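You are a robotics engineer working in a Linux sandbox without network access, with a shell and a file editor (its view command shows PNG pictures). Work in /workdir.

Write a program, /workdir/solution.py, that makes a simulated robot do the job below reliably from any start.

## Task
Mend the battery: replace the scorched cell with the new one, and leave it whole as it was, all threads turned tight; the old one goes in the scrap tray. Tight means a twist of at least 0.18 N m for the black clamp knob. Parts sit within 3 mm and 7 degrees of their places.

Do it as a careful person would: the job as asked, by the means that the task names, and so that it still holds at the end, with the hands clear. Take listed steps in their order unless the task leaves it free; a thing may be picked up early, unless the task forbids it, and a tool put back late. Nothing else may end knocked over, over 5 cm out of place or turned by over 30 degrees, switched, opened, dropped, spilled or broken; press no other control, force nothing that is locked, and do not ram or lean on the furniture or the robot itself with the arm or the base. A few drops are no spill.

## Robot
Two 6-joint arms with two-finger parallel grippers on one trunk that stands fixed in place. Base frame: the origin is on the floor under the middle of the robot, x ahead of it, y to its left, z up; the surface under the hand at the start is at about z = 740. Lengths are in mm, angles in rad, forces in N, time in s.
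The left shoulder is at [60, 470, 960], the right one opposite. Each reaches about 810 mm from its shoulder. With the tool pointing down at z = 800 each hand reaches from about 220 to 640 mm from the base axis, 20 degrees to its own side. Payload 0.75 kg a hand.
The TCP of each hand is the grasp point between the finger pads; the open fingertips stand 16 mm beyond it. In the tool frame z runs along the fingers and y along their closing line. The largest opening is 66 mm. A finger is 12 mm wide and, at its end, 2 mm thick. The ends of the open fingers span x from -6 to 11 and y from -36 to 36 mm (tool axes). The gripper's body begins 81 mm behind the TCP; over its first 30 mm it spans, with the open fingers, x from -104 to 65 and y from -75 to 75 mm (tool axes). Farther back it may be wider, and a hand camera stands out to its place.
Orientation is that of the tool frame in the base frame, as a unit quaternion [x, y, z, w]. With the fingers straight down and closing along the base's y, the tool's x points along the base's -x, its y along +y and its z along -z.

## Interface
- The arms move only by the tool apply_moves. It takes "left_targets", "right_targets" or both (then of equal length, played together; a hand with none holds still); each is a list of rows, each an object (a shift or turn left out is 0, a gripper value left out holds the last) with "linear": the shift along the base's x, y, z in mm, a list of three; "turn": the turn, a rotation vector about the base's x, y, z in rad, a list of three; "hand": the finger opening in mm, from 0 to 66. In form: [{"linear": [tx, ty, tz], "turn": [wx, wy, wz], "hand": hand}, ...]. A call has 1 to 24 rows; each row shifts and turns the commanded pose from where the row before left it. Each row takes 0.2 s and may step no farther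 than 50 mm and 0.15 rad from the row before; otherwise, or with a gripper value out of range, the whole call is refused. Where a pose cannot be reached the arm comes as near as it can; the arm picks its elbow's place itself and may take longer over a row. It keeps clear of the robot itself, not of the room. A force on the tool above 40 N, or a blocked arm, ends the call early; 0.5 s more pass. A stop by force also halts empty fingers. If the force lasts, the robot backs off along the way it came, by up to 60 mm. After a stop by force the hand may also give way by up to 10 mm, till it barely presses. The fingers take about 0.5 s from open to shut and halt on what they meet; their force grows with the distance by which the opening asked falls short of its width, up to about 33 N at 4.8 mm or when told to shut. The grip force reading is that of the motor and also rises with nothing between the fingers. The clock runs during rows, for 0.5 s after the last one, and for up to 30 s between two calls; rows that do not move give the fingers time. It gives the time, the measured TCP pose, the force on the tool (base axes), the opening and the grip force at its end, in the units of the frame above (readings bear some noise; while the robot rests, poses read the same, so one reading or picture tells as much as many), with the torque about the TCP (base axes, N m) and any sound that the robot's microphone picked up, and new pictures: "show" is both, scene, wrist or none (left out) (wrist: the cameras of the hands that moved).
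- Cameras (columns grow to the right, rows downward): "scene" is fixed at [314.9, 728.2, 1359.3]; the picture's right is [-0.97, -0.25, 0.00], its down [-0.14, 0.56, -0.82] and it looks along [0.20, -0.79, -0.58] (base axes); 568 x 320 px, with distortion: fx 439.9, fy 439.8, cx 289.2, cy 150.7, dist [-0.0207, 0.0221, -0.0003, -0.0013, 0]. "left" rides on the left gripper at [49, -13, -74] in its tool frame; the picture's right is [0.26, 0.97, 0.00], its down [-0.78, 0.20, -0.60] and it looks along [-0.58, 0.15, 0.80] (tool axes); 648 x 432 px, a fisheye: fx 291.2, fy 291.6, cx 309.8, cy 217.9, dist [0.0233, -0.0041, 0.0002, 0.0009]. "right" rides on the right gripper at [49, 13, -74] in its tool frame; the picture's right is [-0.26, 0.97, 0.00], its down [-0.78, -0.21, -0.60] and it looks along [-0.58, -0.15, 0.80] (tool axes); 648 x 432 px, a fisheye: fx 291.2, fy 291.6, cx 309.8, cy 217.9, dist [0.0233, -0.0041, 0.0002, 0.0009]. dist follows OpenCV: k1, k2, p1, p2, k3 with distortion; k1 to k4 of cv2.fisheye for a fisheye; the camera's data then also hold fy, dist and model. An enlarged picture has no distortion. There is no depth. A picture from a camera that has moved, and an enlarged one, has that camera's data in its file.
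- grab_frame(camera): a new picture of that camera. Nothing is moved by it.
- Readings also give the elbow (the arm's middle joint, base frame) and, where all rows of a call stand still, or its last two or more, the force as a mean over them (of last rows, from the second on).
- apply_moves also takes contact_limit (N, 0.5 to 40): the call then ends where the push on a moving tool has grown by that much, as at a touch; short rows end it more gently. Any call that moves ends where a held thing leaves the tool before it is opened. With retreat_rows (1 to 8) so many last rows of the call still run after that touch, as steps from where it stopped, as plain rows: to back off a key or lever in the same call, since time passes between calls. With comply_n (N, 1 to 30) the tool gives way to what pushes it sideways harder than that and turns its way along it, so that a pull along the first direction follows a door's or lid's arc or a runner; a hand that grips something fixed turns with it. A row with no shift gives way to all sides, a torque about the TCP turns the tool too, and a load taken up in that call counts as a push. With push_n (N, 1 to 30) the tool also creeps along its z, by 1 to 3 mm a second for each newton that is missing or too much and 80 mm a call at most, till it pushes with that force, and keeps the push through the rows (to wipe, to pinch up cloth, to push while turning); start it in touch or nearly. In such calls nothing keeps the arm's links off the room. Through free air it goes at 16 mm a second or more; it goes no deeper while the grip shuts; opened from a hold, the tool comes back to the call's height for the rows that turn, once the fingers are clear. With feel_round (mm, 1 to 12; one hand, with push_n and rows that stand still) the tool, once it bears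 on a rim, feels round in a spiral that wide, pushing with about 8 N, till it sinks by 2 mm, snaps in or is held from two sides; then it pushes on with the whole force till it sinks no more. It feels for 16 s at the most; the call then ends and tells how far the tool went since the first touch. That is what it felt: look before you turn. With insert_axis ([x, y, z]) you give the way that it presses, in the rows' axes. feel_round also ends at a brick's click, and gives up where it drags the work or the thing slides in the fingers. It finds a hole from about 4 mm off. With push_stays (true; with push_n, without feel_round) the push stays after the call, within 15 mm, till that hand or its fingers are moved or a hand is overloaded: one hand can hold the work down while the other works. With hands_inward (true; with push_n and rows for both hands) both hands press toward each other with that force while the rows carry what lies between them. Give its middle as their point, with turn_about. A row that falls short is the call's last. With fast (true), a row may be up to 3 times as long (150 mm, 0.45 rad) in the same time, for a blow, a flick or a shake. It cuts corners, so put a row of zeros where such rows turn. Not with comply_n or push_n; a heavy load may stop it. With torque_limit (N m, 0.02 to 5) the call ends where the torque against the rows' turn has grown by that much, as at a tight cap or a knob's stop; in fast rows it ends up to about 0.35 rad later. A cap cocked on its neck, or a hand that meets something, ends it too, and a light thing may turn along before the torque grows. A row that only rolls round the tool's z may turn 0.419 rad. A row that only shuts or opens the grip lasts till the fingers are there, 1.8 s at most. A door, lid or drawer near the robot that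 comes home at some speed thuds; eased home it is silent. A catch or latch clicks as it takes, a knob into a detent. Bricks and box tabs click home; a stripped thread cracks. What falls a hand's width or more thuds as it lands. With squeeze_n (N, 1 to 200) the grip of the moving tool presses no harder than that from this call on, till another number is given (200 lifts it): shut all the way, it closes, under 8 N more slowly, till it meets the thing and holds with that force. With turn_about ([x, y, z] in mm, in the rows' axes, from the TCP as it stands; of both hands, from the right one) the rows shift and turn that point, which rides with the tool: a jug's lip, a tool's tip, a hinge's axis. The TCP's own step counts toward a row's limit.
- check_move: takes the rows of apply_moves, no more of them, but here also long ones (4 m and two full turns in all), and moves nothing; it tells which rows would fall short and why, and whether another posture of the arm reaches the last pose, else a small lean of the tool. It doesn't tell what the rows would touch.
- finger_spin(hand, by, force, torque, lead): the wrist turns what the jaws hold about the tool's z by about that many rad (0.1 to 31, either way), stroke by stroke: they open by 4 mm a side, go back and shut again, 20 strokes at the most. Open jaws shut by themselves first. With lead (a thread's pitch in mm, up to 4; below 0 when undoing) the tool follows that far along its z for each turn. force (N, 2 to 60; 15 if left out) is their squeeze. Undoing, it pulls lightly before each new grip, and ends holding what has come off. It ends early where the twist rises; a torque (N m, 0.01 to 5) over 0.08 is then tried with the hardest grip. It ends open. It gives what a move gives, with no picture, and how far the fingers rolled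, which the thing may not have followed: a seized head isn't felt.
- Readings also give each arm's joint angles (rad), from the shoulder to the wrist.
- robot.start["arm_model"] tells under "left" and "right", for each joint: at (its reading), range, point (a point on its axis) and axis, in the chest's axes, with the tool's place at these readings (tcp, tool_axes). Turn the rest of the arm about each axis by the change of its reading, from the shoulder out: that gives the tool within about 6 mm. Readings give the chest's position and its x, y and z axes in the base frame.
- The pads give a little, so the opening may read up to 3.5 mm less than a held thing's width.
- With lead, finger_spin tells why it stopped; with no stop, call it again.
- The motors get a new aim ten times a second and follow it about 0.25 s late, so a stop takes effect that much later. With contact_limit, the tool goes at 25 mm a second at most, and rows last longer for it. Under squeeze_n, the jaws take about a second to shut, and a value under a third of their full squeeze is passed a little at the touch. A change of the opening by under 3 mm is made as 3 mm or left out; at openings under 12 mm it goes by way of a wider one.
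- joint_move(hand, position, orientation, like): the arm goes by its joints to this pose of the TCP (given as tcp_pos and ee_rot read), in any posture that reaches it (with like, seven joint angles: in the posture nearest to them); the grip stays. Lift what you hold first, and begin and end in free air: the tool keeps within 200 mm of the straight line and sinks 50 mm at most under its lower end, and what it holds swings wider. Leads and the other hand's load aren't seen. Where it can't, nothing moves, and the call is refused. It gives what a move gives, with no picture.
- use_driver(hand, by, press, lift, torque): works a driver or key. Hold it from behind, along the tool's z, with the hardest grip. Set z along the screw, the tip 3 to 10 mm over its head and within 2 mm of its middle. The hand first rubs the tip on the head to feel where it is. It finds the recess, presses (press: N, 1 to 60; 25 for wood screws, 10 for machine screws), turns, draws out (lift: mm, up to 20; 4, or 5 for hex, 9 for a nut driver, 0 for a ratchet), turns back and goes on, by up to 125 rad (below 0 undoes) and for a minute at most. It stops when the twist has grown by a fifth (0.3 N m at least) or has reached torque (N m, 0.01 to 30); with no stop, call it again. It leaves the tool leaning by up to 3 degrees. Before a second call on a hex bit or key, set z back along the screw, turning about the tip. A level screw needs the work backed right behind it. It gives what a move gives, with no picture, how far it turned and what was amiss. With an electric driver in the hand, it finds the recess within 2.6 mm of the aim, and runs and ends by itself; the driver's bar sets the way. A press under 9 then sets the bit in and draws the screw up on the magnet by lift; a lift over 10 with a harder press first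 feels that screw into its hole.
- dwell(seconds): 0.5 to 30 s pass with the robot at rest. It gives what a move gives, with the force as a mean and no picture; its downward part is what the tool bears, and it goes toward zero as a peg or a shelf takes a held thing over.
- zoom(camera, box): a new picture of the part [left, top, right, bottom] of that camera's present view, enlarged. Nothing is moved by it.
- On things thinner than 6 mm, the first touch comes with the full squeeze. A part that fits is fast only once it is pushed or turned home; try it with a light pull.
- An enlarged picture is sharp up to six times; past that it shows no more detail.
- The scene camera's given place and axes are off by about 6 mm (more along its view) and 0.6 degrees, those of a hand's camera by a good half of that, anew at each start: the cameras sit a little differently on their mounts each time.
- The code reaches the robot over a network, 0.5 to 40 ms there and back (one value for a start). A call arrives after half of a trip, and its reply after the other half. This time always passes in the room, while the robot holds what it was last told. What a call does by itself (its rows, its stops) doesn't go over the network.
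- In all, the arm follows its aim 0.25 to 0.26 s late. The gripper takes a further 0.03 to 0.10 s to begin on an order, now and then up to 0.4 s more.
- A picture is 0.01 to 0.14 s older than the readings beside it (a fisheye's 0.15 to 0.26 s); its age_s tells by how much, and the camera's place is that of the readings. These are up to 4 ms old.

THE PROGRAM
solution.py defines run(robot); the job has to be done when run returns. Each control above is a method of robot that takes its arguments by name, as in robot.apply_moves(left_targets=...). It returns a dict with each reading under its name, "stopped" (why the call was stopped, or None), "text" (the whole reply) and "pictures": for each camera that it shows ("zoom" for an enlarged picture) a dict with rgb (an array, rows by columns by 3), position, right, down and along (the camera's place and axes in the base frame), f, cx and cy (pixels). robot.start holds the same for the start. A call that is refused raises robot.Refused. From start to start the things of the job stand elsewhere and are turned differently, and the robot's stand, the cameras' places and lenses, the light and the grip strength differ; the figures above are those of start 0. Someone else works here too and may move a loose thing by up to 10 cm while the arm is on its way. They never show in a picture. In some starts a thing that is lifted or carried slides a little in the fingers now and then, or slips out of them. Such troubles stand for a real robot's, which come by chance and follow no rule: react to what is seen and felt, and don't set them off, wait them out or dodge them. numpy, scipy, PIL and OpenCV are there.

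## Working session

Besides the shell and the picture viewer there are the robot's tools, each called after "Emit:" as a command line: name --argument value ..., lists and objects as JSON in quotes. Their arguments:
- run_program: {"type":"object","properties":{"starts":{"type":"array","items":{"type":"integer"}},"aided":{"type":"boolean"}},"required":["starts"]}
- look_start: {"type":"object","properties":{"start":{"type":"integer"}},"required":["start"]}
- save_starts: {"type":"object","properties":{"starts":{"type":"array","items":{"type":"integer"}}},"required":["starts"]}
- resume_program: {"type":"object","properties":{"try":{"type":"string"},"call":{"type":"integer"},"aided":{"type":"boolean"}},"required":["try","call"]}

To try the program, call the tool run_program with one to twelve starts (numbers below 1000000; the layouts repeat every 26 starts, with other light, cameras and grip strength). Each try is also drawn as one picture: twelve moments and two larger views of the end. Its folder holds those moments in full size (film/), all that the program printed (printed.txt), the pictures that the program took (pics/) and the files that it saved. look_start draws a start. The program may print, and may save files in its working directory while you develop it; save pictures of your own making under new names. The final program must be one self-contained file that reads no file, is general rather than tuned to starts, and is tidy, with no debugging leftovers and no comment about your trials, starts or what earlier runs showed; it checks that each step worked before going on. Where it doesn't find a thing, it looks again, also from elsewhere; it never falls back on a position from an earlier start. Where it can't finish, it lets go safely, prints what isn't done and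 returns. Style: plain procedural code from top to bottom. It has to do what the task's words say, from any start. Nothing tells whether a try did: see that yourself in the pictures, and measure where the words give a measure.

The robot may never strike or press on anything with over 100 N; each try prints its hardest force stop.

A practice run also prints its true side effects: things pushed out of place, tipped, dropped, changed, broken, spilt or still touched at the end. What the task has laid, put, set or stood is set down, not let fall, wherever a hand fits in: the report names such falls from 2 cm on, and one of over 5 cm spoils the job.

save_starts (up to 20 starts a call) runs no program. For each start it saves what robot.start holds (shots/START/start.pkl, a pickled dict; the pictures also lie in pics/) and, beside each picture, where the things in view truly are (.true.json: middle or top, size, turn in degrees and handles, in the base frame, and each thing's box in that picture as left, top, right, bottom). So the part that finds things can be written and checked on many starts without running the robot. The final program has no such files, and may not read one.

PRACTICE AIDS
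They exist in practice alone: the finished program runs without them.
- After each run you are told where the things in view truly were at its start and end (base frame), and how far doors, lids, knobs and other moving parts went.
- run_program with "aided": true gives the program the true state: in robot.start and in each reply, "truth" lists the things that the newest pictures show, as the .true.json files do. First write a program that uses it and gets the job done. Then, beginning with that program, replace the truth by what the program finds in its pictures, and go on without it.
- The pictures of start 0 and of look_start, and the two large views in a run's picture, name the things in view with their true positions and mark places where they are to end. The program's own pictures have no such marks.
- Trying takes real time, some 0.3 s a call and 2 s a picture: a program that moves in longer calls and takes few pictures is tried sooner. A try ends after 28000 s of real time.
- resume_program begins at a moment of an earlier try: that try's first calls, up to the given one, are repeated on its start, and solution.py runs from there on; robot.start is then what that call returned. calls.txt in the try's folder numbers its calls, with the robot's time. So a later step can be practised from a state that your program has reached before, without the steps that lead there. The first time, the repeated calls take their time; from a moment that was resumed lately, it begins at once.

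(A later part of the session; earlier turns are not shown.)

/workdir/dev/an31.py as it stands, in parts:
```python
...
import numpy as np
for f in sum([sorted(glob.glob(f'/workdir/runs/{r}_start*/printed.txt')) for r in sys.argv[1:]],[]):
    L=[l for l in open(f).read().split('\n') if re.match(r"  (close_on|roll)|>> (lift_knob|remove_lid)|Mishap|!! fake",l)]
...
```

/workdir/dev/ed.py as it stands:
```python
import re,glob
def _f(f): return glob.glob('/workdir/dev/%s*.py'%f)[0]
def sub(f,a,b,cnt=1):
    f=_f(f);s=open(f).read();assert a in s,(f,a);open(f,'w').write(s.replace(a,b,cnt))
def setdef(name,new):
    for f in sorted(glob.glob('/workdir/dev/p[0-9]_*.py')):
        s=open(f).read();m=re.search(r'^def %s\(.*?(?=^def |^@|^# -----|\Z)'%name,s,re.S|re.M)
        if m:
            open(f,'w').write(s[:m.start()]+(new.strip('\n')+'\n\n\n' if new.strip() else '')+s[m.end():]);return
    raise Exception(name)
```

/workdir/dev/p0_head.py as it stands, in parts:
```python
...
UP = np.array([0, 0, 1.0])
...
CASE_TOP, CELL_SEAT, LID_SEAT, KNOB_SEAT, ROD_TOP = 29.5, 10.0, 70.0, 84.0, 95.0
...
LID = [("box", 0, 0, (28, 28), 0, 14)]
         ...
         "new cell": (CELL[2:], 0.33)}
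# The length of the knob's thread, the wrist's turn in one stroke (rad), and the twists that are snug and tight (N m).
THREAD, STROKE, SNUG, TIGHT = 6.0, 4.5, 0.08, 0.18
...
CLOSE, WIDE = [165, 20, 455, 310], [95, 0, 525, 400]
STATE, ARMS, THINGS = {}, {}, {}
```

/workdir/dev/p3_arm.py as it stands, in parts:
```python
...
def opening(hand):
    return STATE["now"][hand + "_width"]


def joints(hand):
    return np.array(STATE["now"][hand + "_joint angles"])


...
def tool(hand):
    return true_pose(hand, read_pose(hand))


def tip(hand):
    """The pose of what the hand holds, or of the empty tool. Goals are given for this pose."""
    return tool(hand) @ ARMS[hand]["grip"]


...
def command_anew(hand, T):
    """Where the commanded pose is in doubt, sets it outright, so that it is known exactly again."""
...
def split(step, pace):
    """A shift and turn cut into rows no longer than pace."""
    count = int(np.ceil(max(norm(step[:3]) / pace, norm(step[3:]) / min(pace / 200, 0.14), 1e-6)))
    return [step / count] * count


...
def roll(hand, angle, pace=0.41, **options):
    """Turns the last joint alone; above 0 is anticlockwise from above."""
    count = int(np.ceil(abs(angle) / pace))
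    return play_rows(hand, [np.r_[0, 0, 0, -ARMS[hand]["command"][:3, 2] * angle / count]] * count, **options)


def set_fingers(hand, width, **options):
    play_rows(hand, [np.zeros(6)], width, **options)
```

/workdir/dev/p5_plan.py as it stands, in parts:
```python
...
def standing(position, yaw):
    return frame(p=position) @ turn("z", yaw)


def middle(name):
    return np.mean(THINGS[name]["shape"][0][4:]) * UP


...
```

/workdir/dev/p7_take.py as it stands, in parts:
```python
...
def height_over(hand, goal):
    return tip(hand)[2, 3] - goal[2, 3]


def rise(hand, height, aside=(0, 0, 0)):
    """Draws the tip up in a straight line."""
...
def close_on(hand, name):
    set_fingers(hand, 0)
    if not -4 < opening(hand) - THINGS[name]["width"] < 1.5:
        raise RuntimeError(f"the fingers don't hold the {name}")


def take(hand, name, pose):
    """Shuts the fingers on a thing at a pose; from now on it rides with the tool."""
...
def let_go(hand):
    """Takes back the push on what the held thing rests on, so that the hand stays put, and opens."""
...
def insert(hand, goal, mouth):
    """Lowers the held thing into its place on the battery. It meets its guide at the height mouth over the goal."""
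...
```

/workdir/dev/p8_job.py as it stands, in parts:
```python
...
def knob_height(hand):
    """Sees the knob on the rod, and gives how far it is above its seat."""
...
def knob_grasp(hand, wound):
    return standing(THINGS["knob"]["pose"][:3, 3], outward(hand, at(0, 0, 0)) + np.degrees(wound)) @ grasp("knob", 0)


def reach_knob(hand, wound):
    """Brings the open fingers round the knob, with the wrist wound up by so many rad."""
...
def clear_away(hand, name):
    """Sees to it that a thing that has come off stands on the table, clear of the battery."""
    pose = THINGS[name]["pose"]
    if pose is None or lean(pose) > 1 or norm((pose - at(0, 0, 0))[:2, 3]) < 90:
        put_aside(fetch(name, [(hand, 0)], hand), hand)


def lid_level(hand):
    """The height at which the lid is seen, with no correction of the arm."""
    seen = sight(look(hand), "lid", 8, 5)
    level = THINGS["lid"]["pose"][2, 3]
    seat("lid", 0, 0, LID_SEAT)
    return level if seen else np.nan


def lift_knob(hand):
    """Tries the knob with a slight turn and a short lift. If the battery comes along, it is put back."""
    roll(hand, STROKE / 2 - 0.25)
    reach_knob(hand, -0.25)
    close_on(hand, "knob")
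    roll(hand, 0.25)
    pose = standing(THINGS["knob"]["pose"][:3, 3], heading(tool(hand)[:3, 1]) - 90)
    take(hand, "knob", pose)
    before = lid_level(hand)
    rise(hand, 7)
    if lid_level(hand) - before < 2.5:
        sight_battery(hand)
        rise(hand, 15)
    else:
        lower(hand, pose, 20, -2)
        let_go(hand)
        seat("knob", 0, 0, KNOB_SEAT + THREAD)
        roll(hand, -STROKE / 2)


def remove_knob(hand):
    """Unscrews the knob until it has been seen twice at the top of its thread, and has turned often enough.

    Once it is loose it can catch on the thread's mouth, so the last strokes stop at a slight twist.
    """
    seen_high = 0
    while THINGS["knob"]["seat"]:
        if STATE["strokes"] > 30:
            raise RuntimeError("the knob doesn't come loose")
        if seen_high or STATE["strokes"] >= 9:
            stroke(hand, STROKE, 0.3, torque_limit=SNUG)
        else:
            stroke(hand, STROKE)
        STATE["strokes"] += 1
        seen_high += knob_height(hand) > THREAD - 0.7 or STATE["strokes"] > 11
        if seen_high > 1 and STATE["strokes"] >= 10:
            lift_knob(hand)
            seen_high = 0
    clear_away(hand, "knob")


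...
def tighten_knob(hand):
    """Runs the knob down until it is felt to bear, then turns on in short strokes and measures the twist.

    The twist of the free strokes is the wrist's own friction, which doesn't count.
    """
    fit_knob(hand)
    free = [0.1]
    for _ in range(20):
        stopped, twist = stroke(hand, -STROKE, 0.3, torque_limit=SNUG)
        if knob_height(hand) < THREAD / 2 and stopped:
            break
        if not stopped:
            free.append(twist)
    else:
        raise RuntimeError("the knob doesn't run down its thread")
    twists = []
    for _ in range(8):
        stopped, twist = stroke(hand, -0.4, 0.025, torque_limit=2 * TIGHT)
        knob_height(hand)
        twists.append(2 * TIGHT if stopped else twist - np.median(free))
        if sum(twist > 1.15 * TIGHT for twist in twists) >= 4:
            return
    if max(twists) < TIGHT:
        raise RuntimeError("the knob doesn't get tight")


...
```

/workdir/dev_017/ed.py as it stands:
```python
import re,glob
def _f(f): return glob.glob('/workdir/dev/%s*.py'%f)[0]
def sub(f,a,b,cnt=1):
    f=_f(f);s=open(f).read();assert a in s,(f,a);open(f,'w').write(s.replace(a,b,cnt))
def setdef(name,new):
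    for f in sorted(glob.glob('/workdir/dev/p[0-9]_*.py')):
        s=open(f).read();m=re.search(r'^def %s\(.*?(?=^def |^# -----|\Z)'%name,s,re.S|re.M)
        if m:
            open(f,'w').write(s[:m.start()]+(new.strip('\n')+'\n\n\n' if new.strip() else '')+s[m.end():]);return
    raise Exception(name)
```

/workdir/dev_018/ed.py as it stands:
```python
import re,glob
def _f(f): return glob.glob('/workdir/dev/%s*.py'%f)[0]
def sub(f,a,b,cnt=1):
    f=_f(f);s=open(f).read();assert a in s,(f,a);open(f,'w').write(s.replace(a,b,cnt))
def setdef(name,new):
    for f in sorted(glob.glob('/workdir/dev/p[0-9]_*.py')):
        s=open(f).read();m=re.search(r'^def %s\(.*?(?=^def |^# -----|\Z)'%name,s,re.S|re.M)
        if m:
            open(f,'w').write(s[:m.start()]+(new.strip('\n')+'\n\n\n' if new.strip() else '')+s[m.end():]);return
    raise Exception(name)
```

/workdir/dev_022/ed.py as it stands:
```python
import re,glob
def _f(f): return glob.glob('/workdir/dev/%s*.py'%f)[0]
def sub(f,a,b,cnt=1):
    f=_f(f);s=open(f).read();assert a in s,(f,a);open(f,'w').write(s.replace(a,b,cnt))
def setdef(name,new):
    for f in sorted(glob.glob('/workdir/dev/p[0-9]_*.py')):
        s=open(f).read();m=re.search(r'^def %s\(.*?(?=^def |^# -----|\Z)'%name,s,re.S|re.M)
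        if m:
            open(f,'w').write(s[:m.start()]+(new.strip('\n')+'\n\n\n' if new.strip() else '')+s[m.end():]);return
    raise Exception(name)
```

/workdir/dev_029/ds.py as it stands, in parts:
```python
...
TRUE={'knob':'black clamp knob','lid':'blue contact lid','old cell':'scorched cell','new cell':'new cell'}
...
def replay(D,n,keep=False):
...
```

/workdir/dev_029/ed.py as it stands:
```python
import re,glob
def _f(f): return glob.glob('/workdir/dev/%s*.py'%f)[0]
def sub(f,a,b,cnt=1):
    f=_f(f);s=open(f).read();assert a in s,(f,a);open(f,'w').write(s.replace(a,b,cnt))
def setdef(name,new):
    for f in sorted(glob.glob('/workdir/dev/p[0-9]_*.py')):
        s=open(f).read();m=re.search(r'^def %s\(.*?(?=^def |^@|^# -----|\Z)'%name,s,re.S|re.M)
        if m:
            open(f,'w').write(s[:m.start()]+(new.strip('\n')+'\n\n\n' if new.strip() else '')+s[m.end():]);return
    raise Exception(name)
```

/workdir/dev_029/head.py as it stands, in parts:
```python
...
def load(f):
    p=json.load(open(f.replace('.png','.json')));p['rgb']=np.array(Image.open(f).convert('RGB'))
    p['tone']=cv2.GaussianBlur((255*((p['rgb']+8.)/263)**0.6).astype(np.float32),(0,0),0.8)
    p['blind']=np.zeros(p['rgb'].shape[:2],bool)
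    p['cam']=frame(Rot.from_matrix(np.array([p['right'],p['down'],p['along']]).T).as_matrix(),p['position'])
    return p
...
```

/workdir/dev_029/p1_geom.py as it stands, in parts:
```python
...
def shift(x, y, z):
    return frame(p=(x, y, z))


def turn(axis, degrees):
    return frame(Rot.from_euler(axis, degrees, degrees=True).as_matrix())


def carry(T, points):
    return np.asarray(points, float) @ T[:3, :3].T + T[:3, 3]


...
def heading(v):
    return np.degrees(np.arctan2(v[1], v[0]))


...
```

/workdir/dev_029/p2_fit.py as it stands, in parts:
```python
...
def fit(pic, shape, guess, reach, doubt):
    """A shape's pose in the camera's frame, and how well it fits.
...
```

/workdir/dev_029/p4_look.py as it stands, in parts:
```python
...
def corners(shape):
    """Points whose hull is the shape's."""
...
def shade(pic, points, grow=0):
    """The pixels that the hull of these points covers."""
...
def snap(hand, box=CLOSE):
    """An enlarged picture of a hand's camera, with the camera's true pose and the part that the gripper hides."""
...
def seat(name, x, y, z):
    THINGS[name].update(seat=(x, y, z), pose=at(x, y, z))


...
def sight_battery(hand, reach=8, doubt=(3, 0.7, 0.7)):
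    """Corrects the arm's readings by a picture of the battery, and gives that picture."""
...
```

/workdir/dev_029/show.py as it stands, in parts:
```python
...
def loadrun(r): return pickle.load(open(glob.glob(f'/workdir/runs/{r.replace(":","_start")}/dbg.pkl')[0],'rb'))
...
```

```bash
cd /workdir && W=175 dev/lg 034:86 '>> fit_lid' 62 '^       st|^  sight_battery' | sed 's/ Mz.*//'
```

```text
>> fit_lid ['left'] call 328 t 483.1 real 624
>> fetch ['lid', 'left'] call 328 t 483.1 real 624
>> pick_up ['left', 'lid'] call 328 t 483.1 real 624
 lean 0 at [447. 315. 740.] tool yaw 0 tilt 0
 travel [66] 328+2 -> [-67.2 202.8 85.6] ax [0.8 -0.3] yaw -22.0 F [0.8, -1.6, 1.4]
 fit 331 170 lid 0.99 [0.85 -1.03 -1.01] [-0.32 0.78 -0.01]
 go_exactly [2.6, 7.0] 331+1 -> [-67.7 202.3 53.6] ax [-0. -0.2] yaw -21.9 F [0.0, -0.3, 2.4]
 fit 333 171 lid 0.99 [-0.3 0.49 0.72] [-0.58 0.66 0.11]
 go_exactly [1.4, 3.0] 333+1 -> [-67.2 203.3 31.3] ax [-0.1 -0.2] yaw -22.1 F [0.4, -1.7, 1.9]
 fit 335 172 lid 0.93 [-0.28 0.44 -0.45] [-0.81 0.5 -0.12]
 go_exactly [0.8, 1.0] 335+1 -> [-67.2 203.4 19.6] ax [-0.1 -0.2] yaw -22.1 F [1.0, -1.4, 1.9]
 close_on ['lid'] 336+1 -> [-67. 203.8 19.3] ax [-0.1 -0.4] yaw -22.3 F [0.6, -1.6, 5.4]
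 rise [15] 337+1 -> [-67.1 203.5 15.1] ax [-0.1 0.1] yaw -21.8 F [3.4, -1.9, -3.8]
 fit 339 173 lid 0.87 [-0.11 -0.04 0.14] [-1.24 0.77 -0.32]
 travel [] 339+1 -> [-1.4 1.7 125.5] ax [-0.3 0.2] yaw -0.2 F [-11.5, 8.8, -1.4]
>> insert ['left', 25.0] call 340 t 503.6 real 647
 fit 341 174 lid 0.69 [-2.25 -3.6 0.02] [-1.26 4.55 -0.46]
 fit 341 175 lid 0.69 [-2.31 -3.77 0.38] [-2.17 4.49 -0.65]
 fit 341 176 battery 0.87 [0.3 -0.72 -2.42] [0.71 -0.93 0.04]
 error [0.61 3.69 -0.04] [-1.22 0.41 0.13] grip [2.39 -3.64 19.99] [-5.36 2.11]
 go_exactly [1.5, 3, 0.8] 341+1 -> [0.3 -1.2 107.4] ax [-0. -0.2] yaw -0.5 F [5.0, -4.6, -2.0]
 fit 343 177 lid 0.68 [0.02 0.12 -0.19] [-0.67 0.05 -0.15]
 fit 343 178 lid 0.67 [-0.04 -0.05 0.16] [-1.42 -0.11 -0.33]
 fit 343 179 battery 0.76 [0.73 0.58 -0.24] [-0.12 -0.32 0.2 ]
 error [0.6 2.83 0.2 ] [-1.1 0.73 -0.07] grip [2.39 -3.53 20.18] [-5.41 2.77]
 go_exactly [0.5, 1.5] 343+1 -> [-0.4 0.1 100.2] ax [-0.1 -0.1] yaw -0.0 F [8.8, -8.6, -1.1]
 lower [25.0, -4] 344+8 -> 9.22 [0.6 -1.7 79.2] ax [-1.1 0.8] yaw -0.4 F [6.5, -5.8, 6.7]
 fit 353 180 lid 0.64 [-0.2 -0.25 0.41] [0.45 0.25 0.11]
 fit 353 181 lid 0.65 [-0.23 -0.3 0.49] [0.66 0.26 0.16]
 fit 353 182 battery 0.73 [0.55 0.83 0.15] [-0.37 0.53 -0.09]
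 error [-0.85 1.35 0.04] [-0.73 0.21 0.02] grip [2.56 -3.76 19.74] [-5.66 2.32]
 rise [np.float64(27.54)] 353+2 -> [1.2 -5. 115.9] ax [-1.2 -0. ] yaw -0.2 F [-1.7, 1.5, -2.3]
 fit 356 183 lid 0.69 [-0.31 -0.69 1.24] [0.19 -0.18 0.01]
 fit 356 184 lid 0.69 [-0.25 -0.56 0.94] [0.8 -0.11 0.2 ]
 fit 356 185 battery 0.82 [-0.18 -0.33 0.38] [-0.85 -0.01 0.03]
 error [-0.65 -0.33 -0.38] [0.12 0.22 -0.01] grip [2.75 -4.4 18.44] [-5.48 2.13]
 go_exactly [0.5, 1.5] 356+6 -> [-0.2 -0.4 99.8] ax [0.2 0.5] yaw -1.1 F [3.9, -5.7, 0.4]
 lower [25.0, -4] 362+3 -> 28.91 [-0.3 -1.4 98.9] ax [-0.2 1.1] yaw -1.3 F [6.8, -9.7, 2.7]
 fit 366 186 lid 0.66 [-0.04 -0.09 0.19] [-0.45 -0.04 -0.07]
 fit 366 187 lid 0.66 [-0.31 -0.71 1.37] [-1.39 -0.32 -0.33]
 fit 366 188 battery 0.78 [-0.16 -0.34 -1.15] [0.17 -0.74 -0.08]
 error [1.02 0.37 0.74] [-0.05 0.95 0.07] grip [2.78 -4.48 18.25] [-5.44 2.59]
 rise [np.float64(6.75)] 366+3 -> [-0.3 -1.1 106.3] ax [0.2 1.2] yaw 0.2 F [10.4, -7.6, -1.4]
 fit 370 189 lid 0.65 [-0.12 -0.36 0.74] [-0.89 -0.3 -0.25]
 fit 370 190 lid 0.66 [-0.15 -0.45 0.92] [-1.62 -0.4 -0.43]
 fit 370 191 battery 0.76 [0.13 -0.13 0.04] [-0.26 0.47 0.04]
 error [-0.12 -0.08 0.72] [0.22 0.49 0.03] grip [2.83 -4.81 17.49] [-5.15 3.48]
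 go_exactly [0.5, 1.5] 370+9 -> [0.1 -0.9 100.9] ax [0.6 0.1] yaw -0.9 F [-10.5, 6.0, -2.1]
 lower [25.0, -4] 379+6 -> 12.13 [-0.4 -5.6 82.1] ax [-0.5 0.8] yaw -0.7 F [4.8, -3.8, 8.8]
 fit 386 192 lid 0.64 [-0.02 -0. -0.03] [0.18 0.03 0.06]
 fit 386 193 lid 0.63 [-0. 0.07 -0.16] [0.46 0.09 0.13]
 fit 386 194 battery 0.75 [0.21 0.16 0.95] [-0.03 1. -0.15]
 error [-2.05 -0.3 -0.24] [0.25 -0.51 0.18] grip [2.86 -4.81 17.51] [-5.17 3.3 ]
 rise [np.float64(25.87)] 386+1 -> [-2.6 -5.4 102.3] ax [-1.4 0.4] yaw -0.7 F [0.6, -0.9, -3.7]
 fit 388 195 lid 0.69 [-0.38 -0.96 1.69] [-0.12 -0.35 -0.07]
 fit 388 196 lid 0.69 [-0.39 -0.98 1.74] [-0.27 -0.39 -0.11]
 fit 388 197 battery 0.75 [-0.31 0.19 -0.03] [0.07 0.04 0.14]
 error [-1.82 -0.33 -0.21] [0.18 -0.55 0.04] grip [3.09 -5.66 15.75] [-4.82 3.43]
 go_exactly [0.5, 1.5] 388+7 -> [0.9 0.4 98.2] ax [0.8 -0.3] yaw -0.1 F [6.7, -9.0, -1.5]
 lower [25.0, -4] 395+8 -> 14.11 [-0.2 -6. 84.1] ax [-0. 0.2] yaw -0.2 F [-10.6, 5.7, 6.0]
 fit 404 198 lid 0.64 [-0.05 -0.05 0.07] [-0.02 0.07 -0.01]
 fit 404 199 lid 0.64 [-0.04 -0.02 0.01] [0.11 0.09 0.02]
```

```bash
cd /workdir && python3 dev/show.py 034:86 173 174 195 s560; python3 - <<'E'
import pickle
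D=pickle.load(open('/workdir/runs/034_start86/dbg.pkl','rb'))
for n in sorted(D['snaps']):
    t=D['snaps'][n]['truth'].get('blue contact lid')
    if 335<n<410: print(n,t['centre'],t['yaw'],t['tilt'],D['snaps'][n]['now']['left_width'])
E
```

```text
339 [454.0, 309.0, 763.0] -112.0 0 55.5
341 [518.0, 106.0, 866.0] -90.0 6 54.9
343 [520.0, 105.0, 846.0] -90.0 4 54.9
353 [521.0, 105.0, 818.0] -89.0 3 54.9
356 [524.0, 103.0, 854.0] -89.0 3 54.9
366 [522.0, 109.0, 836.0] -90.0 1 54.9
370 [520.0, 109.0, 842.0] -89.0 1 54.9
386 [521.0, 105.0, 818.0] -90.0 2 54.9
388 [521.0, 105.0, 839.0] -90.0 3 54.9
404 [523.0, 106.0, 819.0] -89.0 4 54.9
407 [524.0, 106.0, 840.0] -89.0 4 54.9
```

View /workdir/pics/m.png

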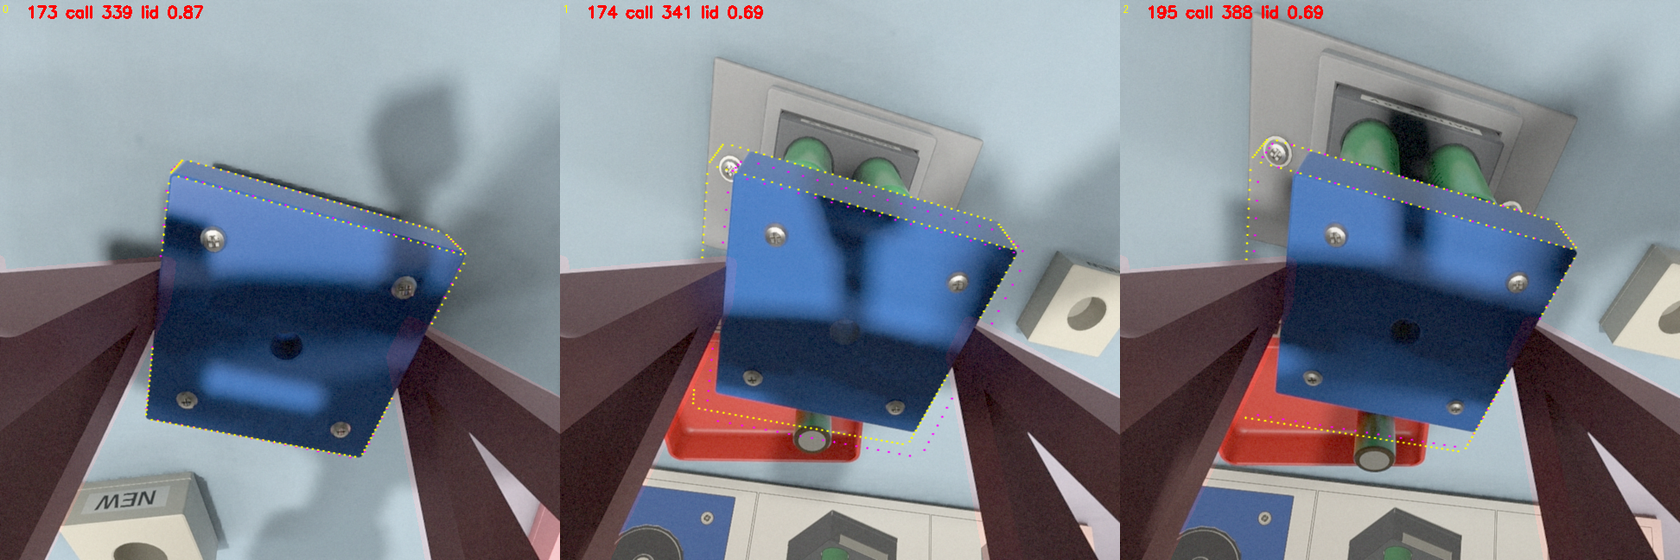

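```bash
cd /workdir/dev && cat > t16.py <<'E'
from ds import *
import collections
out=[]
for r in sys.argv[2:]:
  for st in sorted(int(f.split('start')[1]) for f in glob.glob(f'/workdir/runs/{r}_start*')):
    D=loadrun(f'{r}:{st}')
    for n,s in D['snaps'].items():
        name=s['arm']['holds']
        if not name or list(s['box'])!=CLOSE or (r,st)==('034',86) and n>410: continue
        h,_=replay(D,n);pic=snap(h);arm=ARMS[h];shape=THINGS[name]['shape']
        doubt=np.array([2,1.5,1.5 if shape==LID else 0.01])
        F=[fit(pic,shape,inv(arm['mount'])@arm['grip'],6,doubt)]
        if F[0][1]<0.9:
            G=arm['grip'].copy();G[1,3]-=carry(G,middle(name))[1]
            F+=[fit(pic,shape,inv(arm['mount'])@shift(0,0,z)@G,10,3*doubt) for z in (-5,0,5,10,15)]
        out.append(dict(run=f'{r}:{st}',n=n,name=name,old=arm['grip'],F=[(arm['mount']@T,sh) for T,sh in F],w=opening(h),truth=s['truth'].get(TRUE[name]),tool=tool(h)))
pickle.dump(out,open(f'/tmp/inhand{sys.argv[1]}.pkl','wb'))
E
export OMP_NUM_THREADS=1; (time python3 t16.py a 030 034) & (python3 t16.py b 031); wait
```

```text
real	0m55.456s
user	0m53.795s
sys	0m1.312s
```

```bash
cd /workdir/dev && cat > t16b.py <<'E'
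from ds import *
O=pickle.load(open('/tmp/inhanda.pkl','rb'))+pickle.load(open('/tmp/inhandb.pkl','rb'))
for name in TRUE:
    S=[o for o in O if o['name']==name]
    print(name,len(S),'share pct',np.percentile([o['F'][0][1] for o in S],[0,2,5,10,25,50]),'y pct',np.percentile([carry(o['F'][0][0],middle(name) if 'cell' not in name else (0,0,60))[1] for o in S],[0,2,10,50,90,98,100]))
for o in O:
    T0,s0=o['F'][0];T,s=max(o['F'],key=lambda f:f[1]);m=middle(o['name'])
    d=carry(T,m)-carry(T0,m)
    if s>s0+0.04 and norm(d)>1.5 or s<0.7: print(o['run'],o['n'],o['name'],round(s0,2),round(s,2),'old',carry(o['old'],m).round(1),'first',carry(T0,m).round(1),'best',carry(T,m).round(1),'true',carry(inv(o['tool']),o['truth']['centre']).round() if o['truth'] else '')
E
python3 t16b.py | sed 's/  */ /g;s/\[ /[/g'
```

```text
Traceback (most recent call last):
  File "/workdir/dev/t16b.py", line 5, in <module>
    print(name,len(S),'share pct',np.percentile([o['F'][0][1] for o in S],[0,2,5,10,25,50]),'y pct',np.percentile([carry(o['F'][0][0],middle(name) if 'cell' not in name else (0,0,60))[1] for o in S],[0,2,10,50,90,98,100]))
                                                                                                                                      ~~~~~~^^^^^^
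  File "<string>", line 800, in middle
KeyError: 'knob'
```

```bash
cd /workdir/dev && sed -i '1a THINGS.update({k:dict(shape=v[0]) for k,v in PARTS.items()})' t16b.py && python3 t16b.py | sed 's/  */ /g;s/\[ /[/g'
```

```text
knob 233 share pct [0.56 0.68 0.79 0.85 0.9 0.94] y pct [-0.31 -0.17 -0.09 0.01 0.15 0.37 0.71]
lid 203 share pct [0.3 0.64 0.68 0.8 0.9 0.91] y pct [-5.99 -4.37 -0.11 0.05 0.16 0.29 1.48]
old cell 145 share pct [0.38 0.52 0.67 0.7 0.77 0.84] y pct [-4.43 -0.52 -0.21 -0.03 0.3 0.41 0.53]
new cell 118 share pct [0.46 0.76 0.84 0.87 0.89 0.92] y pct [-1.56 -0.37 -0.14 0.08 0.23 0.37 0.47]
030:60 303 knob 0.57 0.87 old [1.2 -0. 12.7] first [2.2 0.4 8.7] best [4.5 0.3 5.5] true 
030:61 176 lid 0.43 0.47 old [4.6 -0. 11.1] first [4.2 -0.1 11.3] best [4.8 -1.3 10.2] true 
030:61 181 lid 0.3 0.59 old [4.6 -0. 11.1] first [4.9 0.4 11.8] best [5.5 -1.8 9.6] true 
030:68 153 old cell 0.67 0.67 old [4.2 0. 21.7] first [4. 0.1 21.4] best [4. 0.1 21.4] true 
030:69 300 lid 0.69 0.93 old [-0.9 -0.1 12.6] first [0.2 -2.3 12.2] best [-0.8 0. 16.8] true 
034:79 251 old cell 0.66 0.68 old [5.6 -0.1 21.2] first [6.3 0.1 20.3] best [6.9 -0.1 20. ] true [1. 8. 22.]
034:83 218 lid 0.77 0.97 old [-2.1 1.5 18.8] first [-1.9 1.4 19.2] best [-1.9 0.1 20.9] true [-5. -6. 26.]
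034:83 266 old cell 0.59 0.73 old [3.6 -0.2 22.4] first [3.7 0.1 19.4] best [5.8 0.1 31.3] true [6. -10. 32.]
034:83 270 old cell 0.51 0.97 old [3.7 0.1 19.4] first [4.7 0.1 22.3] best [6. 0.1 31.7] true [6. -11. 33.]
034:84 204 new cell 0.46 0.78 old [0.3 0. 22.1] first [1.9 -0.4 22.4] best [0.5 0.7 38.9] true [1. -7. 37.]
034:84 207 new cell 0.87 0.95 old [3. 0.2 32.1] first [1.5 0.2 36. ] best [1. 0.3 37.8] true [6. -1. 40.]
034:85 526 knob 0.67 0.91 old [1.3 0. 12.1] first [2.1 0.6 12.3] best [4.3 0.1 6.5] true [3. -2. 7.]
034:85 528 knob 0.69 0.95 old [2.1 0.6 12.3] first [2.8 0.4 10.9] best [4.7 -0. 5.6] true [2. 0. 9.]
034:85 530 knob 0.68 0.91 old [2.8 0.4 10.9] first [1.2 0.7 9.8] best [4.8 0.1 5.6] true [2. -0. 9.]
034:86 341 lid 0.69 0.92 old [0. 0.1 13.1] first [1.7 -3.4 13. ] best [0.5 -0. 20.6] true [-4. -7. 20.]
034:86 343 lid 0.68 0.91 old [1.7 -3.4 13. ] first [1.7 -3.2 13.2] best [0.5 -0. 20.5] true [-2. -9. 22.]
034:86 353 lid 0.64 0.91 old [1.7 -3.2 13.2] first [1.9 -3.5 12.8] best [0.6 -0. 20.4] true [-2. -8. 22.]
034:86 356 lid 0.69 0.91 old [1.9 -3.5 12.8] first [2.1 -4.1 11.5] best [0.6 -0. 20.5] true [-4. -7. 22.]
034:86 366 lid 0.66 0.9 old [2.1 -4.1 11.5] first [2.1 -4.2 11.3] best [0.6 -0. 20.4] true [-4. -5. 22.]
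034:86 370 lid 0.65 0.9 old [2.1 -4.2 11.3] first [2.2 -4.4 10.5] best [0.6 -0. 20.5] true [-2. -6. 23.]
034:86 386 lid 0.64 0.9 old [2.2 -4.4 10.5] first [2.2 -4.4 10.6] best [0.6 -0. 20.4] true [-3. -6. 22.]
034:86 388 lid 0.69 0.89 old [2.2 -4.4 10.6] first [2.5 -5.2 8.8] best [0.5 -0. 20.5] true [-5. -6. 22.]
034:86 404 lid 0.64 0.89 old [2.5 -5.2 8.8] first [2.5 -5.3 8.7] best [0.6 -0.1 20.4] true [-4. -5. 22.]
034:86 407 lid 0.68 0.9 old [2.5 -5.3 8.7] first [2.8 -6. 7.1] best [0.6 -0. 20.5] true [-5. -5. 22.]
031:73 155 old cell 0.69 0.77 old [2.1 -0.5 21.4] first [1.4 0.5 21.4] best [-0.7 0.3 22.7] true [8. -1. 20.]
031:76 165 old cell 0.68 0.68 old [5. 0.1 21.1] first [5.5 -0.1 20.1] best [5.5 -0.1 20.1] true [5. -5. 20.]
031:76 190 old cell 0.65 0.66 old [5.7 0.1 21.4] first [5.2 0.3 20.9] best [0. 0.4 25.1] true [4. -5. 21.]
031:77 157 old cell 0.53 0.69 old [0.3 -0.3 22.5] first [1.4 0.2 25.5] best [-2.8 1.5 32.5] true [-6. -1. 29.]
031:78 146 knob 0.68 0.68 old [6.8 0. 13.6] first [6.8 0.2 13. ] best [6.8 0.2 13. ] true [7. -2. 13.]
031:78 354 lid 0.56 0.91 old [-0.4 0.2 12.5] first [-0.6 -1.2 13.4] best [-0.2 0.1 18.8] true [-3. -5. 18.]
031:79 225 knob 0.66 0.89 old [0.6 0.1 11.9] first [0.7 0.1 12.5] best [2.4 -0.1 10.7] true [1. 8. 12.]
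031:79 254 lid 0.5 0.54 old [3.2 -1. 11.8] first [7.1 -0.8 16.5] best [7.1 -0.8 17. ] true [-1. -3. 1.]
031:79 319 old cell 0.43 0.75 old [5. -3.9 21.5] first [3.6 0.3 22.8] best [1.7 1.8 25. ] true [2. 3. 20.]
031:79 323 old cell 0.38 0.91 old [5. -3.9 21.5] first [4.3 -1.5 23.4] best [4. 0.4 24.2] true [5. 2. 21.]
```

```bash
cd /workdir/dev && python3 - <<'E'
from ed import *
setdef('look','''def measure_grip(hand, pic):
    """Measures the held thing anew. It may have slid along the fingers, but it stays midway between them."""
    arm = ARMS[hand]
    shape, last, best = THINGS[arm["holds"]]["shape"], arm["grip"], 0.5
    pinched, doubt = carry(inv(last), (0, 0, 10)), np.array([2, 1.5, 1.5 if shape == LID else 0.01])
    for slide, wider in ((0, 1), (0, 3), (5, 3), (10, 3), (15, 3), (-5, 3)):
        T, share = fit(pic, shape, inv(arm["mount"]) @ shift(0, 0, slide) @ last, 4 + 2 * wider, wider * doubt)
        merit = share - 0.02 * (wider - 1) - 0.1 * max(abs(carry(arm["mount"] @ T, pinched * UP)[1]) - 0.6, 0)
        if merit > best:
            arm["grip"], best = arm["mount"] @ T, merit
        if best > 0.86:
            break


def look(hand, box=CLOSE):
    """A picture in which what the hand holds is masked. In a close one it is measured first."""
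    name, pic = ARMS[hand]["holds"], snap(hand, box)
    if name:
        if box is CLOSE:
            measure_grip(hand, pic)
        pic["blind"] = pic["blind"] | shade(pic, carry(tip(hand), corners(THINGS[name]["shape"])), 6)
    return pic
''')
E
cd ..; W=175 dev/lg 034:85 '>> lift_knob' 32 '^       st|^  sight_battery' | sed 's/ Mz.*//';  grep -B14 -m1 '^Mishap' runs/034_start85/printed.txt | sed 's/  */ /g;s/\[ /[/g;s/ Mz.*//' | cut -c1-170
```

```text
 st 91 - [2.6 -1.6 5.7] [0. -0.8 0.1] > [0.4 1.3 -0.3] lead [-4 -34 -2 1 -10 5] slack [-4 2 -8] Fz -2.3
 st 92 - [0.4 1.3 -0.3] [0.1 -0.4 0.4] > [-1.1 0.3 -2.2] lead [6 -35 8 0 -11 7] slack [6 -7 3] Fz 0.2
 st 93 - [-1.1 0.3 -2.2] [0. 0. 0.8] > [0.9 0.1 3.7] lead [6 -48 12 1 -10 7] slack [6 -15 7] Fz -1.0
 st 94 - [0.9 0.1 3.7] [0.1 -0.4 0.8] > [0.4 0. 0.8] lead [6 -30 -11 0 -2 7] slack [6 1 -8] Fz -2.3
 go_exactly [0.9, 1.5] 89+5 -> [-0.3 0.3 110.8] ax [-0.2 0.2] yaw -174.9 F [-4.0, 3.6, -2.3]
 close_on ['knob'] 94+1 -> [0.2 0.4 111.3] ax [-0.2 0.2] yaw -174.9 F [-6.7, 7.0, 0.1]
 roll [4.5, 0.3] 95+1 -> [2.7 -0.6 116.7] ax [0.4 -0.3] yaw 82.1 F [1.8, -2.0, 0.9]
 roll [-4.5] 97+1 -> [1.8 0.2 116.4] ax [0.2 -0.3] yaw -174.2 F [-7.0, 7.2, -0.6]
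 stroke [4.5, 0.3] 89+9 -> (False, 0.1) [1.8 0.2 116.4] ax [0.2 -0.3] yaw -174.2 F [-7.0, 7.2, -0.6]
 fit 99 81 battery 0.68 [-0.75 0.32 -1.54] [0.34 0.08 0.11]
 sight_battery [] 98+1 -> [2.4 0.6 117.9] ax [0.2 -0.6] yaw -174.4 F [-7.0, 7.2, -0.6]
 error [-1.11 0.82 -0.92] [-0.33 -0.36 0.07] grip [0. 0. 0.] [0. 0.]
 fit 99 82 knob 0.35 [-1.28 -0.38 -1.26] [-0. -0.09 0. ]
 not sighted knob 99 0.35
Mishap: the knob isn't on the rod.
```

```bash
cd /workdir/dev && python3 - <<'E'
from ed import *
setdef('stroke','''def twist_knob(hand, angle, pace=0.41, **options):
    """Turns the gripped knob. Gives how far, whether it was stopped, and the twist read at the end.

    A stop lets the arm sag, so it is propped up again.
    """
    command, before = ARMS[hand]["command"], joints(hand)[6]
    stopped = roll(hand, angle, pace, **options)
    twist = abs(STATE["now"][hand + "_moment"][2])
    if stopped:
        angle = np.sign(angle) * max(abs(joints(hand)[6] - before), 0.01)
        command_anew(hand, command @ turn("z", -np.degrees(angle)))
    return angle, bool(stopped), twist


def stroke(hand, angle, **options):
    """Grips the knob, turns it, lets go and winds back. Gives whether it was stopped, and the twist."""
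    reach_knob(hand, -np.sign(angle) * STROKE / 2)
    close_on(hand, "knob")
    angle, stopped, twist = twist_knob(hand, angle, **options)
    set_fingers(hand, THINGS["knob"]["open"])
    if height_over(hand, knob_grasp(hand, 0)) < -3.5:
        rise(hand, 4)
    roll(hand, -angle)
    return stopped, twist
''')
sub('p8','stroke(hand, -STROKE, 0.3, ','stroke(hand, -STROKE, pace=0.3, ')
sub('p8','stroke(hand, -0.4, 0.025, ','stroke(hand, -0.4, pace=0.025, ')
setdef('lift_knob','''def lift_knob(hand):
    """Gives the knob a last stroke and tries it with a short lift. If the battery comes along, it is put back."""
    reach_knob(hand, -STROKE / 2)
    pose = standing(THINGS["knob"]["pose"][:3, 3], heading(tool(hand)[:3, 1]) - 90)
    take(hand, "knob", pose)
    angle, _, _ = twist_knob(hand, STROKE, pace=0.3, torque_limit=SNUG)
    before = lid_level(hand)
    rise(hand, 7)
    if lid_level(hand) - before < 2.5:
        sight_battery(hand)
        rise(hand, 15)
    else:
        insert(hand, standing(pose[:3, 3], heading(tip(hand)[:3, 0])), ROD_TOP - KNOB_SEAT - THREAD)
        let_go(hand)
        seat("knob", 0, 0, KNOB_SEAT + THREAD)
        roll(hand, -angle)
''')
setdef('remove_knob','''def remove_knob(hand):
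    """Unscrews the knob until both the count of strokes and its height say that one more will free it."""
    while THINGS["knob"]["seat"]:
        if STATE["strokes"] > 30:
            raise RuntimeError("the knob doesn't come loose")
        turns = (STATE["strokes"] + 1) * STROKE / (2 * np.pi)
        if turns > THREAD and (THINGS["knob"]["seat"][2] > KNOB_SEAT + THREAD - 1.8 or turns > THREAD + 2):
            lift_knob(hand)
        else:
            stroke(hand, STROKE)
            knob_height(hand)
        STATE["strokes"] += 1
    clear_away(hand, "knob")
''')
sub('p0',"# The length of the knob's thread,","# The length of the knob's thread (1 mm a turn),")
E
cd ..; for f in runs/03[014]_start*/printed.txt; do sed '/>> lift_knob/,$d' $f | grep '^  knob_height' | awk '{print $5}' | sed -n '9p'; done | sort -n | tr '\n' ' '; W=175 dev/lg 034:74 'fake slip' 60 '^       st|^  sight_battery|travel|^     error' | sed 's/ ax .*//'
```

```text
4.63 4.88 5.05 5.21 5.3 5.35 5.41 5.42 5.46 5.46 5.47 5.47 5.51 5.53 5.55 5.55 5.55 5.58 5.59 5.59 5.61 5.67 5.74 5.74 5.76 5.8 5.84 5.9 5.91 6.15 6.23 6.24 !! fake slip knob 112 [4. -3. 115.]
Mishap: the knob has slipped out of the fingers.
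>> recover ['left', 'knob'] call 114 t 169.0 real 252
 rise [40] 115+1 -> [1.7 0.1 174.6]
 fit 119 70 knob 0.52 [6.88 -4.35 0.8 ] [0.01 0.11 -0. ]
 not sighted knob 119 0.52
 is_seated ['knob'] 118+1 -> False [-14.8 14.5 140.6]
>> find ['left', 'knob'] call 119 t 175.3 real 259
 fit 123 71 knob0 0.22 [-4.83 6.2 -0.25] [2.94 -2.28 -0. ]
 fit 123 72 knob0 0.22 [-4.81 6.12 -0.03] [2.57 -2.24 -0. ]
 fit 123 73 knob0 0.22 [-5.13 6.24 -0.23] [2.62 -2.25 -0. ]
 fit 123 74 knob0 0.22 [-5.58 6.78 -0.17] [2.58 -2.17 -0. ]
 fit 123 75 knob0 0.24 [6.02 10.45 2.23] [-0.09 -1.06 0. ]
 fit 123 76 knob0 0.26 [5.47 -3.22 -7.83] [0.31 -5.76 0. ]
 fit 123 77 knob0 0.28 [-9.84 -7.59 0.7 ] [-3.64 -0.94 -0. ]
 fit 123 78 knob0 0.25 [9.14 0.83 -1.12] [4.93 0.1 0. ]
 fit 123 79 knob0 0.34 [7.06 0.82 -3.59] [-0.68 -3.26 -0.01]
 fit 123 80 knob0 0.23 [0.54 -0.29 -0.06] [3.98 -2.32 0. ]
 fit 123 81 knob0 0.32 [-2.69 -6.71 -4.96] [1.13 8.6 0. ]
 fit 123 82 knob0 0.28 [-14.11 -1.62 -5.19] [3.39 -0.44 0. ]
 fit 123 83 knob0 0.25 [-0.22 -8.43 7.81] [-2.54 -2.01 -0. ]
 fit 123 84 knob0 0.25 [-5.4 -8.77 -2.29] [-2.6 2.3 -0. ]
 fit 123 85 knob0 0.25 [1.45 -8.44 -4.06] [1.16 1.95 -0. ]
 fit 123 86 knob0 0.19 [3. -4.42 -2.16] [0.19 1.27 0. ]
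 fit 123 87 knob0 0.26 [-0.39 0.18 0.11] [2.37 -1.58 -0. ]
 fit 123 88 knob0 0.24 [0.25 -8.09 -4.47] [1.24 2.52 0. ]
 fit 124 89 knob0 0.39 [-3.31 4. 4.23] [-0.27 -0.31 -0. ]
 fit 124 90 knob0 0.44 [-4.08 -0.11 3.92] [-0.24 3.56 0. ]
 fit 124 91 knob0 0.36 [1.45 -0.09 0.84] [-0.45 -0.58 0. ]
 fit 124 92 knob0 0.36 [6.61 0.54 0.76] [-1.02 -1.94 -0. ]
 fit 124 93 knob0 0.4 [-4.33 -0.6 3.97] [-4.31 3.53 0. ]
 fit 124 94 knob0 0.33 [0.91 0.57 0.85] [1.52 0.36 0. ]
 fit 124 95 knob0 0.33 [1.03 0.17 1.29] [-1.34 0.03 -0. ]
 fit 124 96 knob0 0.42 [1.33 0.59 0.43] [0.41 0.73 -0. ]
 fit 124 97 knob0 0.52 [0.02 0.07 -0.95] [0.17 -5.2 -0. ]
 fit 124 98 knob0 0.43 [0.92 0.89 -1.99] [1.64 -0.77 0. ]
 fit 124 99 knob0 0.58 [-5.37 0.08 -1.01] [-1.3 -0.54 0. ]
 fit 124 100 knob0 0.45 [1.95 1.17 -1.9 ] [4.63 -4.06 -0. ]
 fit 124 101 knob0 0.59 [-6.72 -0.46 2.22] [-2.88 2.25 0. ]
 fit 124 102 knob0 0.41 [4.04 -0.06 1.95] [-1.62 0.07 -0. ]
 fit 124 103 knob0 0.38 [5.19 -0.43 -1.77] [-0.12 -2.85 -0. ]
 fit 124 104 knob0 0.6 [-6.32 0.4 2.39] [-1.32 2.38 -0. ]
 fit 124 105 knob0 0.47 [-4.8 -2.78 0.52] [-3.81 1.38 -0. ]
 fit 124 106 knob0 0.39 [0.75 -1.39 -5.54] [0.12 -0.45 -0. ]
 fit 124 107 knob0 0.38 [4.88 -3.32 0.07] [-2.65 -3.71 0. ]
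 fit 124 108 knob 0.56 [-0.03 0.01 -0.05] [-0.03 -0.78 -0. ]
 spot ['knob'] 120+4 -> False [-48.9 52.5 157.1]
 fit 129 109 knob0 0.34 [-0.08 -0.12 -7.67] [2.42 -0.02 -0. ]
 fit 129 110 knob0 0.34 [3.38 -4.17 -5.79] [-1.1 0.61 -0. ]
 fit 129 111 knob0 0.3 [-0.26 0.16 -3.19] [-1.38 1.62 -0. ]
 fit 129 112 knob0 0.3 [4.28 -1.44 0.49] [1.14 0.63 -0. ]
 fit 129 113 knob0 0.36 [6.2 -0.32 0.87] [3.54 1.48 -0. ]
 fit 129 114 knob0 0.29 [-0.06 0.69 -2.95] [-0.02 1.3 -0. ]
 fit 129 115 knob0 0.26 [-0.76 -0.46 -0.61] [-1.18 0.59 0. ]
 fit 129 116 knob0 0.61 [-2.2 -2.99 1.13] [-3.43 -0.15 0. ]
 fit 129 117 knob0 0.64 [-2.16 -3.06 1.37] [-3.31 0.12 0. ]
 fit 129 118 knob0 0.35 [0.24 -0.53 -6.4 ] [-1.19 1. 0. ]
 fit 129 119 knob0 0.42 [5.01 -0.65 -10.81] [0.41 0.22 -0. ]
 fit 129 120 knob0 0.35 [0.44 0.13 -6.68] [0.57 1.11 -0. ]
 fit 129 121 knob0 0.37 [1.04 -1.06 -4.93] [2.52 0.49 0. ]
```

```bash
cd /workdir && W=175 dev/lg 034:74 'fake slip' 48 '^       st|^  sight_battery|travel|^     error|^     fit|go_exactly|rise|battery|bearings' | sed 's/ ax .*//'; python3 - <<'E'
import pickle
D=pickle.load(open('/workdir/runs/034_start74/dbg.pkl','rb'))
print(D['snaps'][124]['truth']['black clamp knob'])
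E
python3 dev/show.py 034:74 70 108 n129 s500
```

```text
!! fake slip knob 112 [4. -3. 115.]
Mishap: the knob has slipped out of the fingers.
>> recover ['left', 'knob'] call 114 t 169.0 real 252
 not sighted knob 119 0.52
 is_seated ['knob'] 118+1 -> False [-14.8 14.5 140.6]
>> find ['left', 'knob'] call 119 t 175.3 real 259
 spot ['knob'] 120+4 -> False [-48.9 52.5 157.1]
 spot ['knob'] 125+4 -> False [-69.5 -3. 166. ]
 spot ['knob'] 130+4 -> False [6. 68.6 155.8]
 spot ['knob'] 135+4 -> False [-45.5 -51.8 166. ]
 spot ['knob'] 141+4 -> False [53.3 45.2 166. ]
 spot ['knob'] 146+3 -> False [-168.1 -7.1 284.1]
 spot ['knob'] 150+2 -> False [-171.9 194. 289.1]
 spot ['knob'] 153+3 -> False [-44.4 200.5 289.1]
 spot ['knob'] 157+4 -> False [-39.5 -0.1 293.6]
 spot ['knob'] 162+5 -> False [-97.9 -153.6 289.7]
 spot ['knob'] 168+5 -> False [-257.6 -110.5 280.8]
 spot ['knob'] 174+6 -> False [-262.6 92.8 287.9]
 spot ['knob'] 189+6 -> False [-43.2 -56.2 153.5]
 spot ['knob'] 196+5 -> False [14.5 -68.1 164.8]
 spot ['knob'] 202+3 -> False [-68.8 -4.5 167.3]
 spot ['knob'] 207+5 -> False [58.9 -36.8 164.6]
 spot ['knob'] 214+3 -> False [-52.1 46.8 166.4]
 spot ['knob'] 218+4 -> False [-166.6 0.6 279.2]
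 spot ['knob'] 223+4 -> False [-166.9 -196.1 288.1]
 spot ['knob'] 228+5 -> False [-37.5 -198.6 291.6]
 spot ['knob'] 234+4 -> False [-36.7 1.6 291.2]
 spot ['knob'] 239+3 -> False [-102. 150.8 290.8]
 spot ['knob'] 243+6 -> False [-262.9 99.5 276.4]
 spot ['knob'] 250+5 -> True [-258. -100.3 287.3]
 at [163.79 31.19 753.05] 0 lean 82
>> remove_knob ['left'] call 255 t 371.0 real 625
>> fetch ['knob', 'left'] call 255 t 371.0 real 625
Mishap: the knob is out of reach.
>> recover ['left', 'knob'] call 255 t 371.0 real 625
>> find ['left', 'knob'] call 255 t 371.0 real 625
 spot ['knob'] 257+2 -> False [-313.4 48.8 165.1]
 spot ['knob'] 260+5 -> False [-359.9 13.1 167.9]
 spot ['knob'] 266+3 -> False [-258.7 37.9 164.4]
 spot ['knob'] 270+4 -> False [-363.2 -42.4 167.1]
 spot ['knob'] 276+3 -> False [-230.9 -8.1 165.6]
 spot ['knob'] 281+3 -> False [-167.3 -6.8 284.7]
 spot ['knob'] 285+2 -> False [-171.5 194.6 291.7]
 spot ['knob'] 288+3 -> False [-46.9 198.9 290.1]
 spot ['knob'] 292+4 -> False [-38.3 -0.1 289.5]
 spot ['knob'] 297+5 -> False [-94.9 -153. 287.5]
 spot ['knob'] 303+4 -> False [-258.1 -110.1 281. ]
 spot ['knob'] 308+6 -> False [-262. 92.6 289.5]
{'name': 'black clamp knob', 'centre': [478.0, 50.0, 837.0], 'size': [28.0, 28.0, 16.0], 'yaw': -23.0, 'tilt': 52, 'foot_top_z': [820.0, 854.0]}
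```

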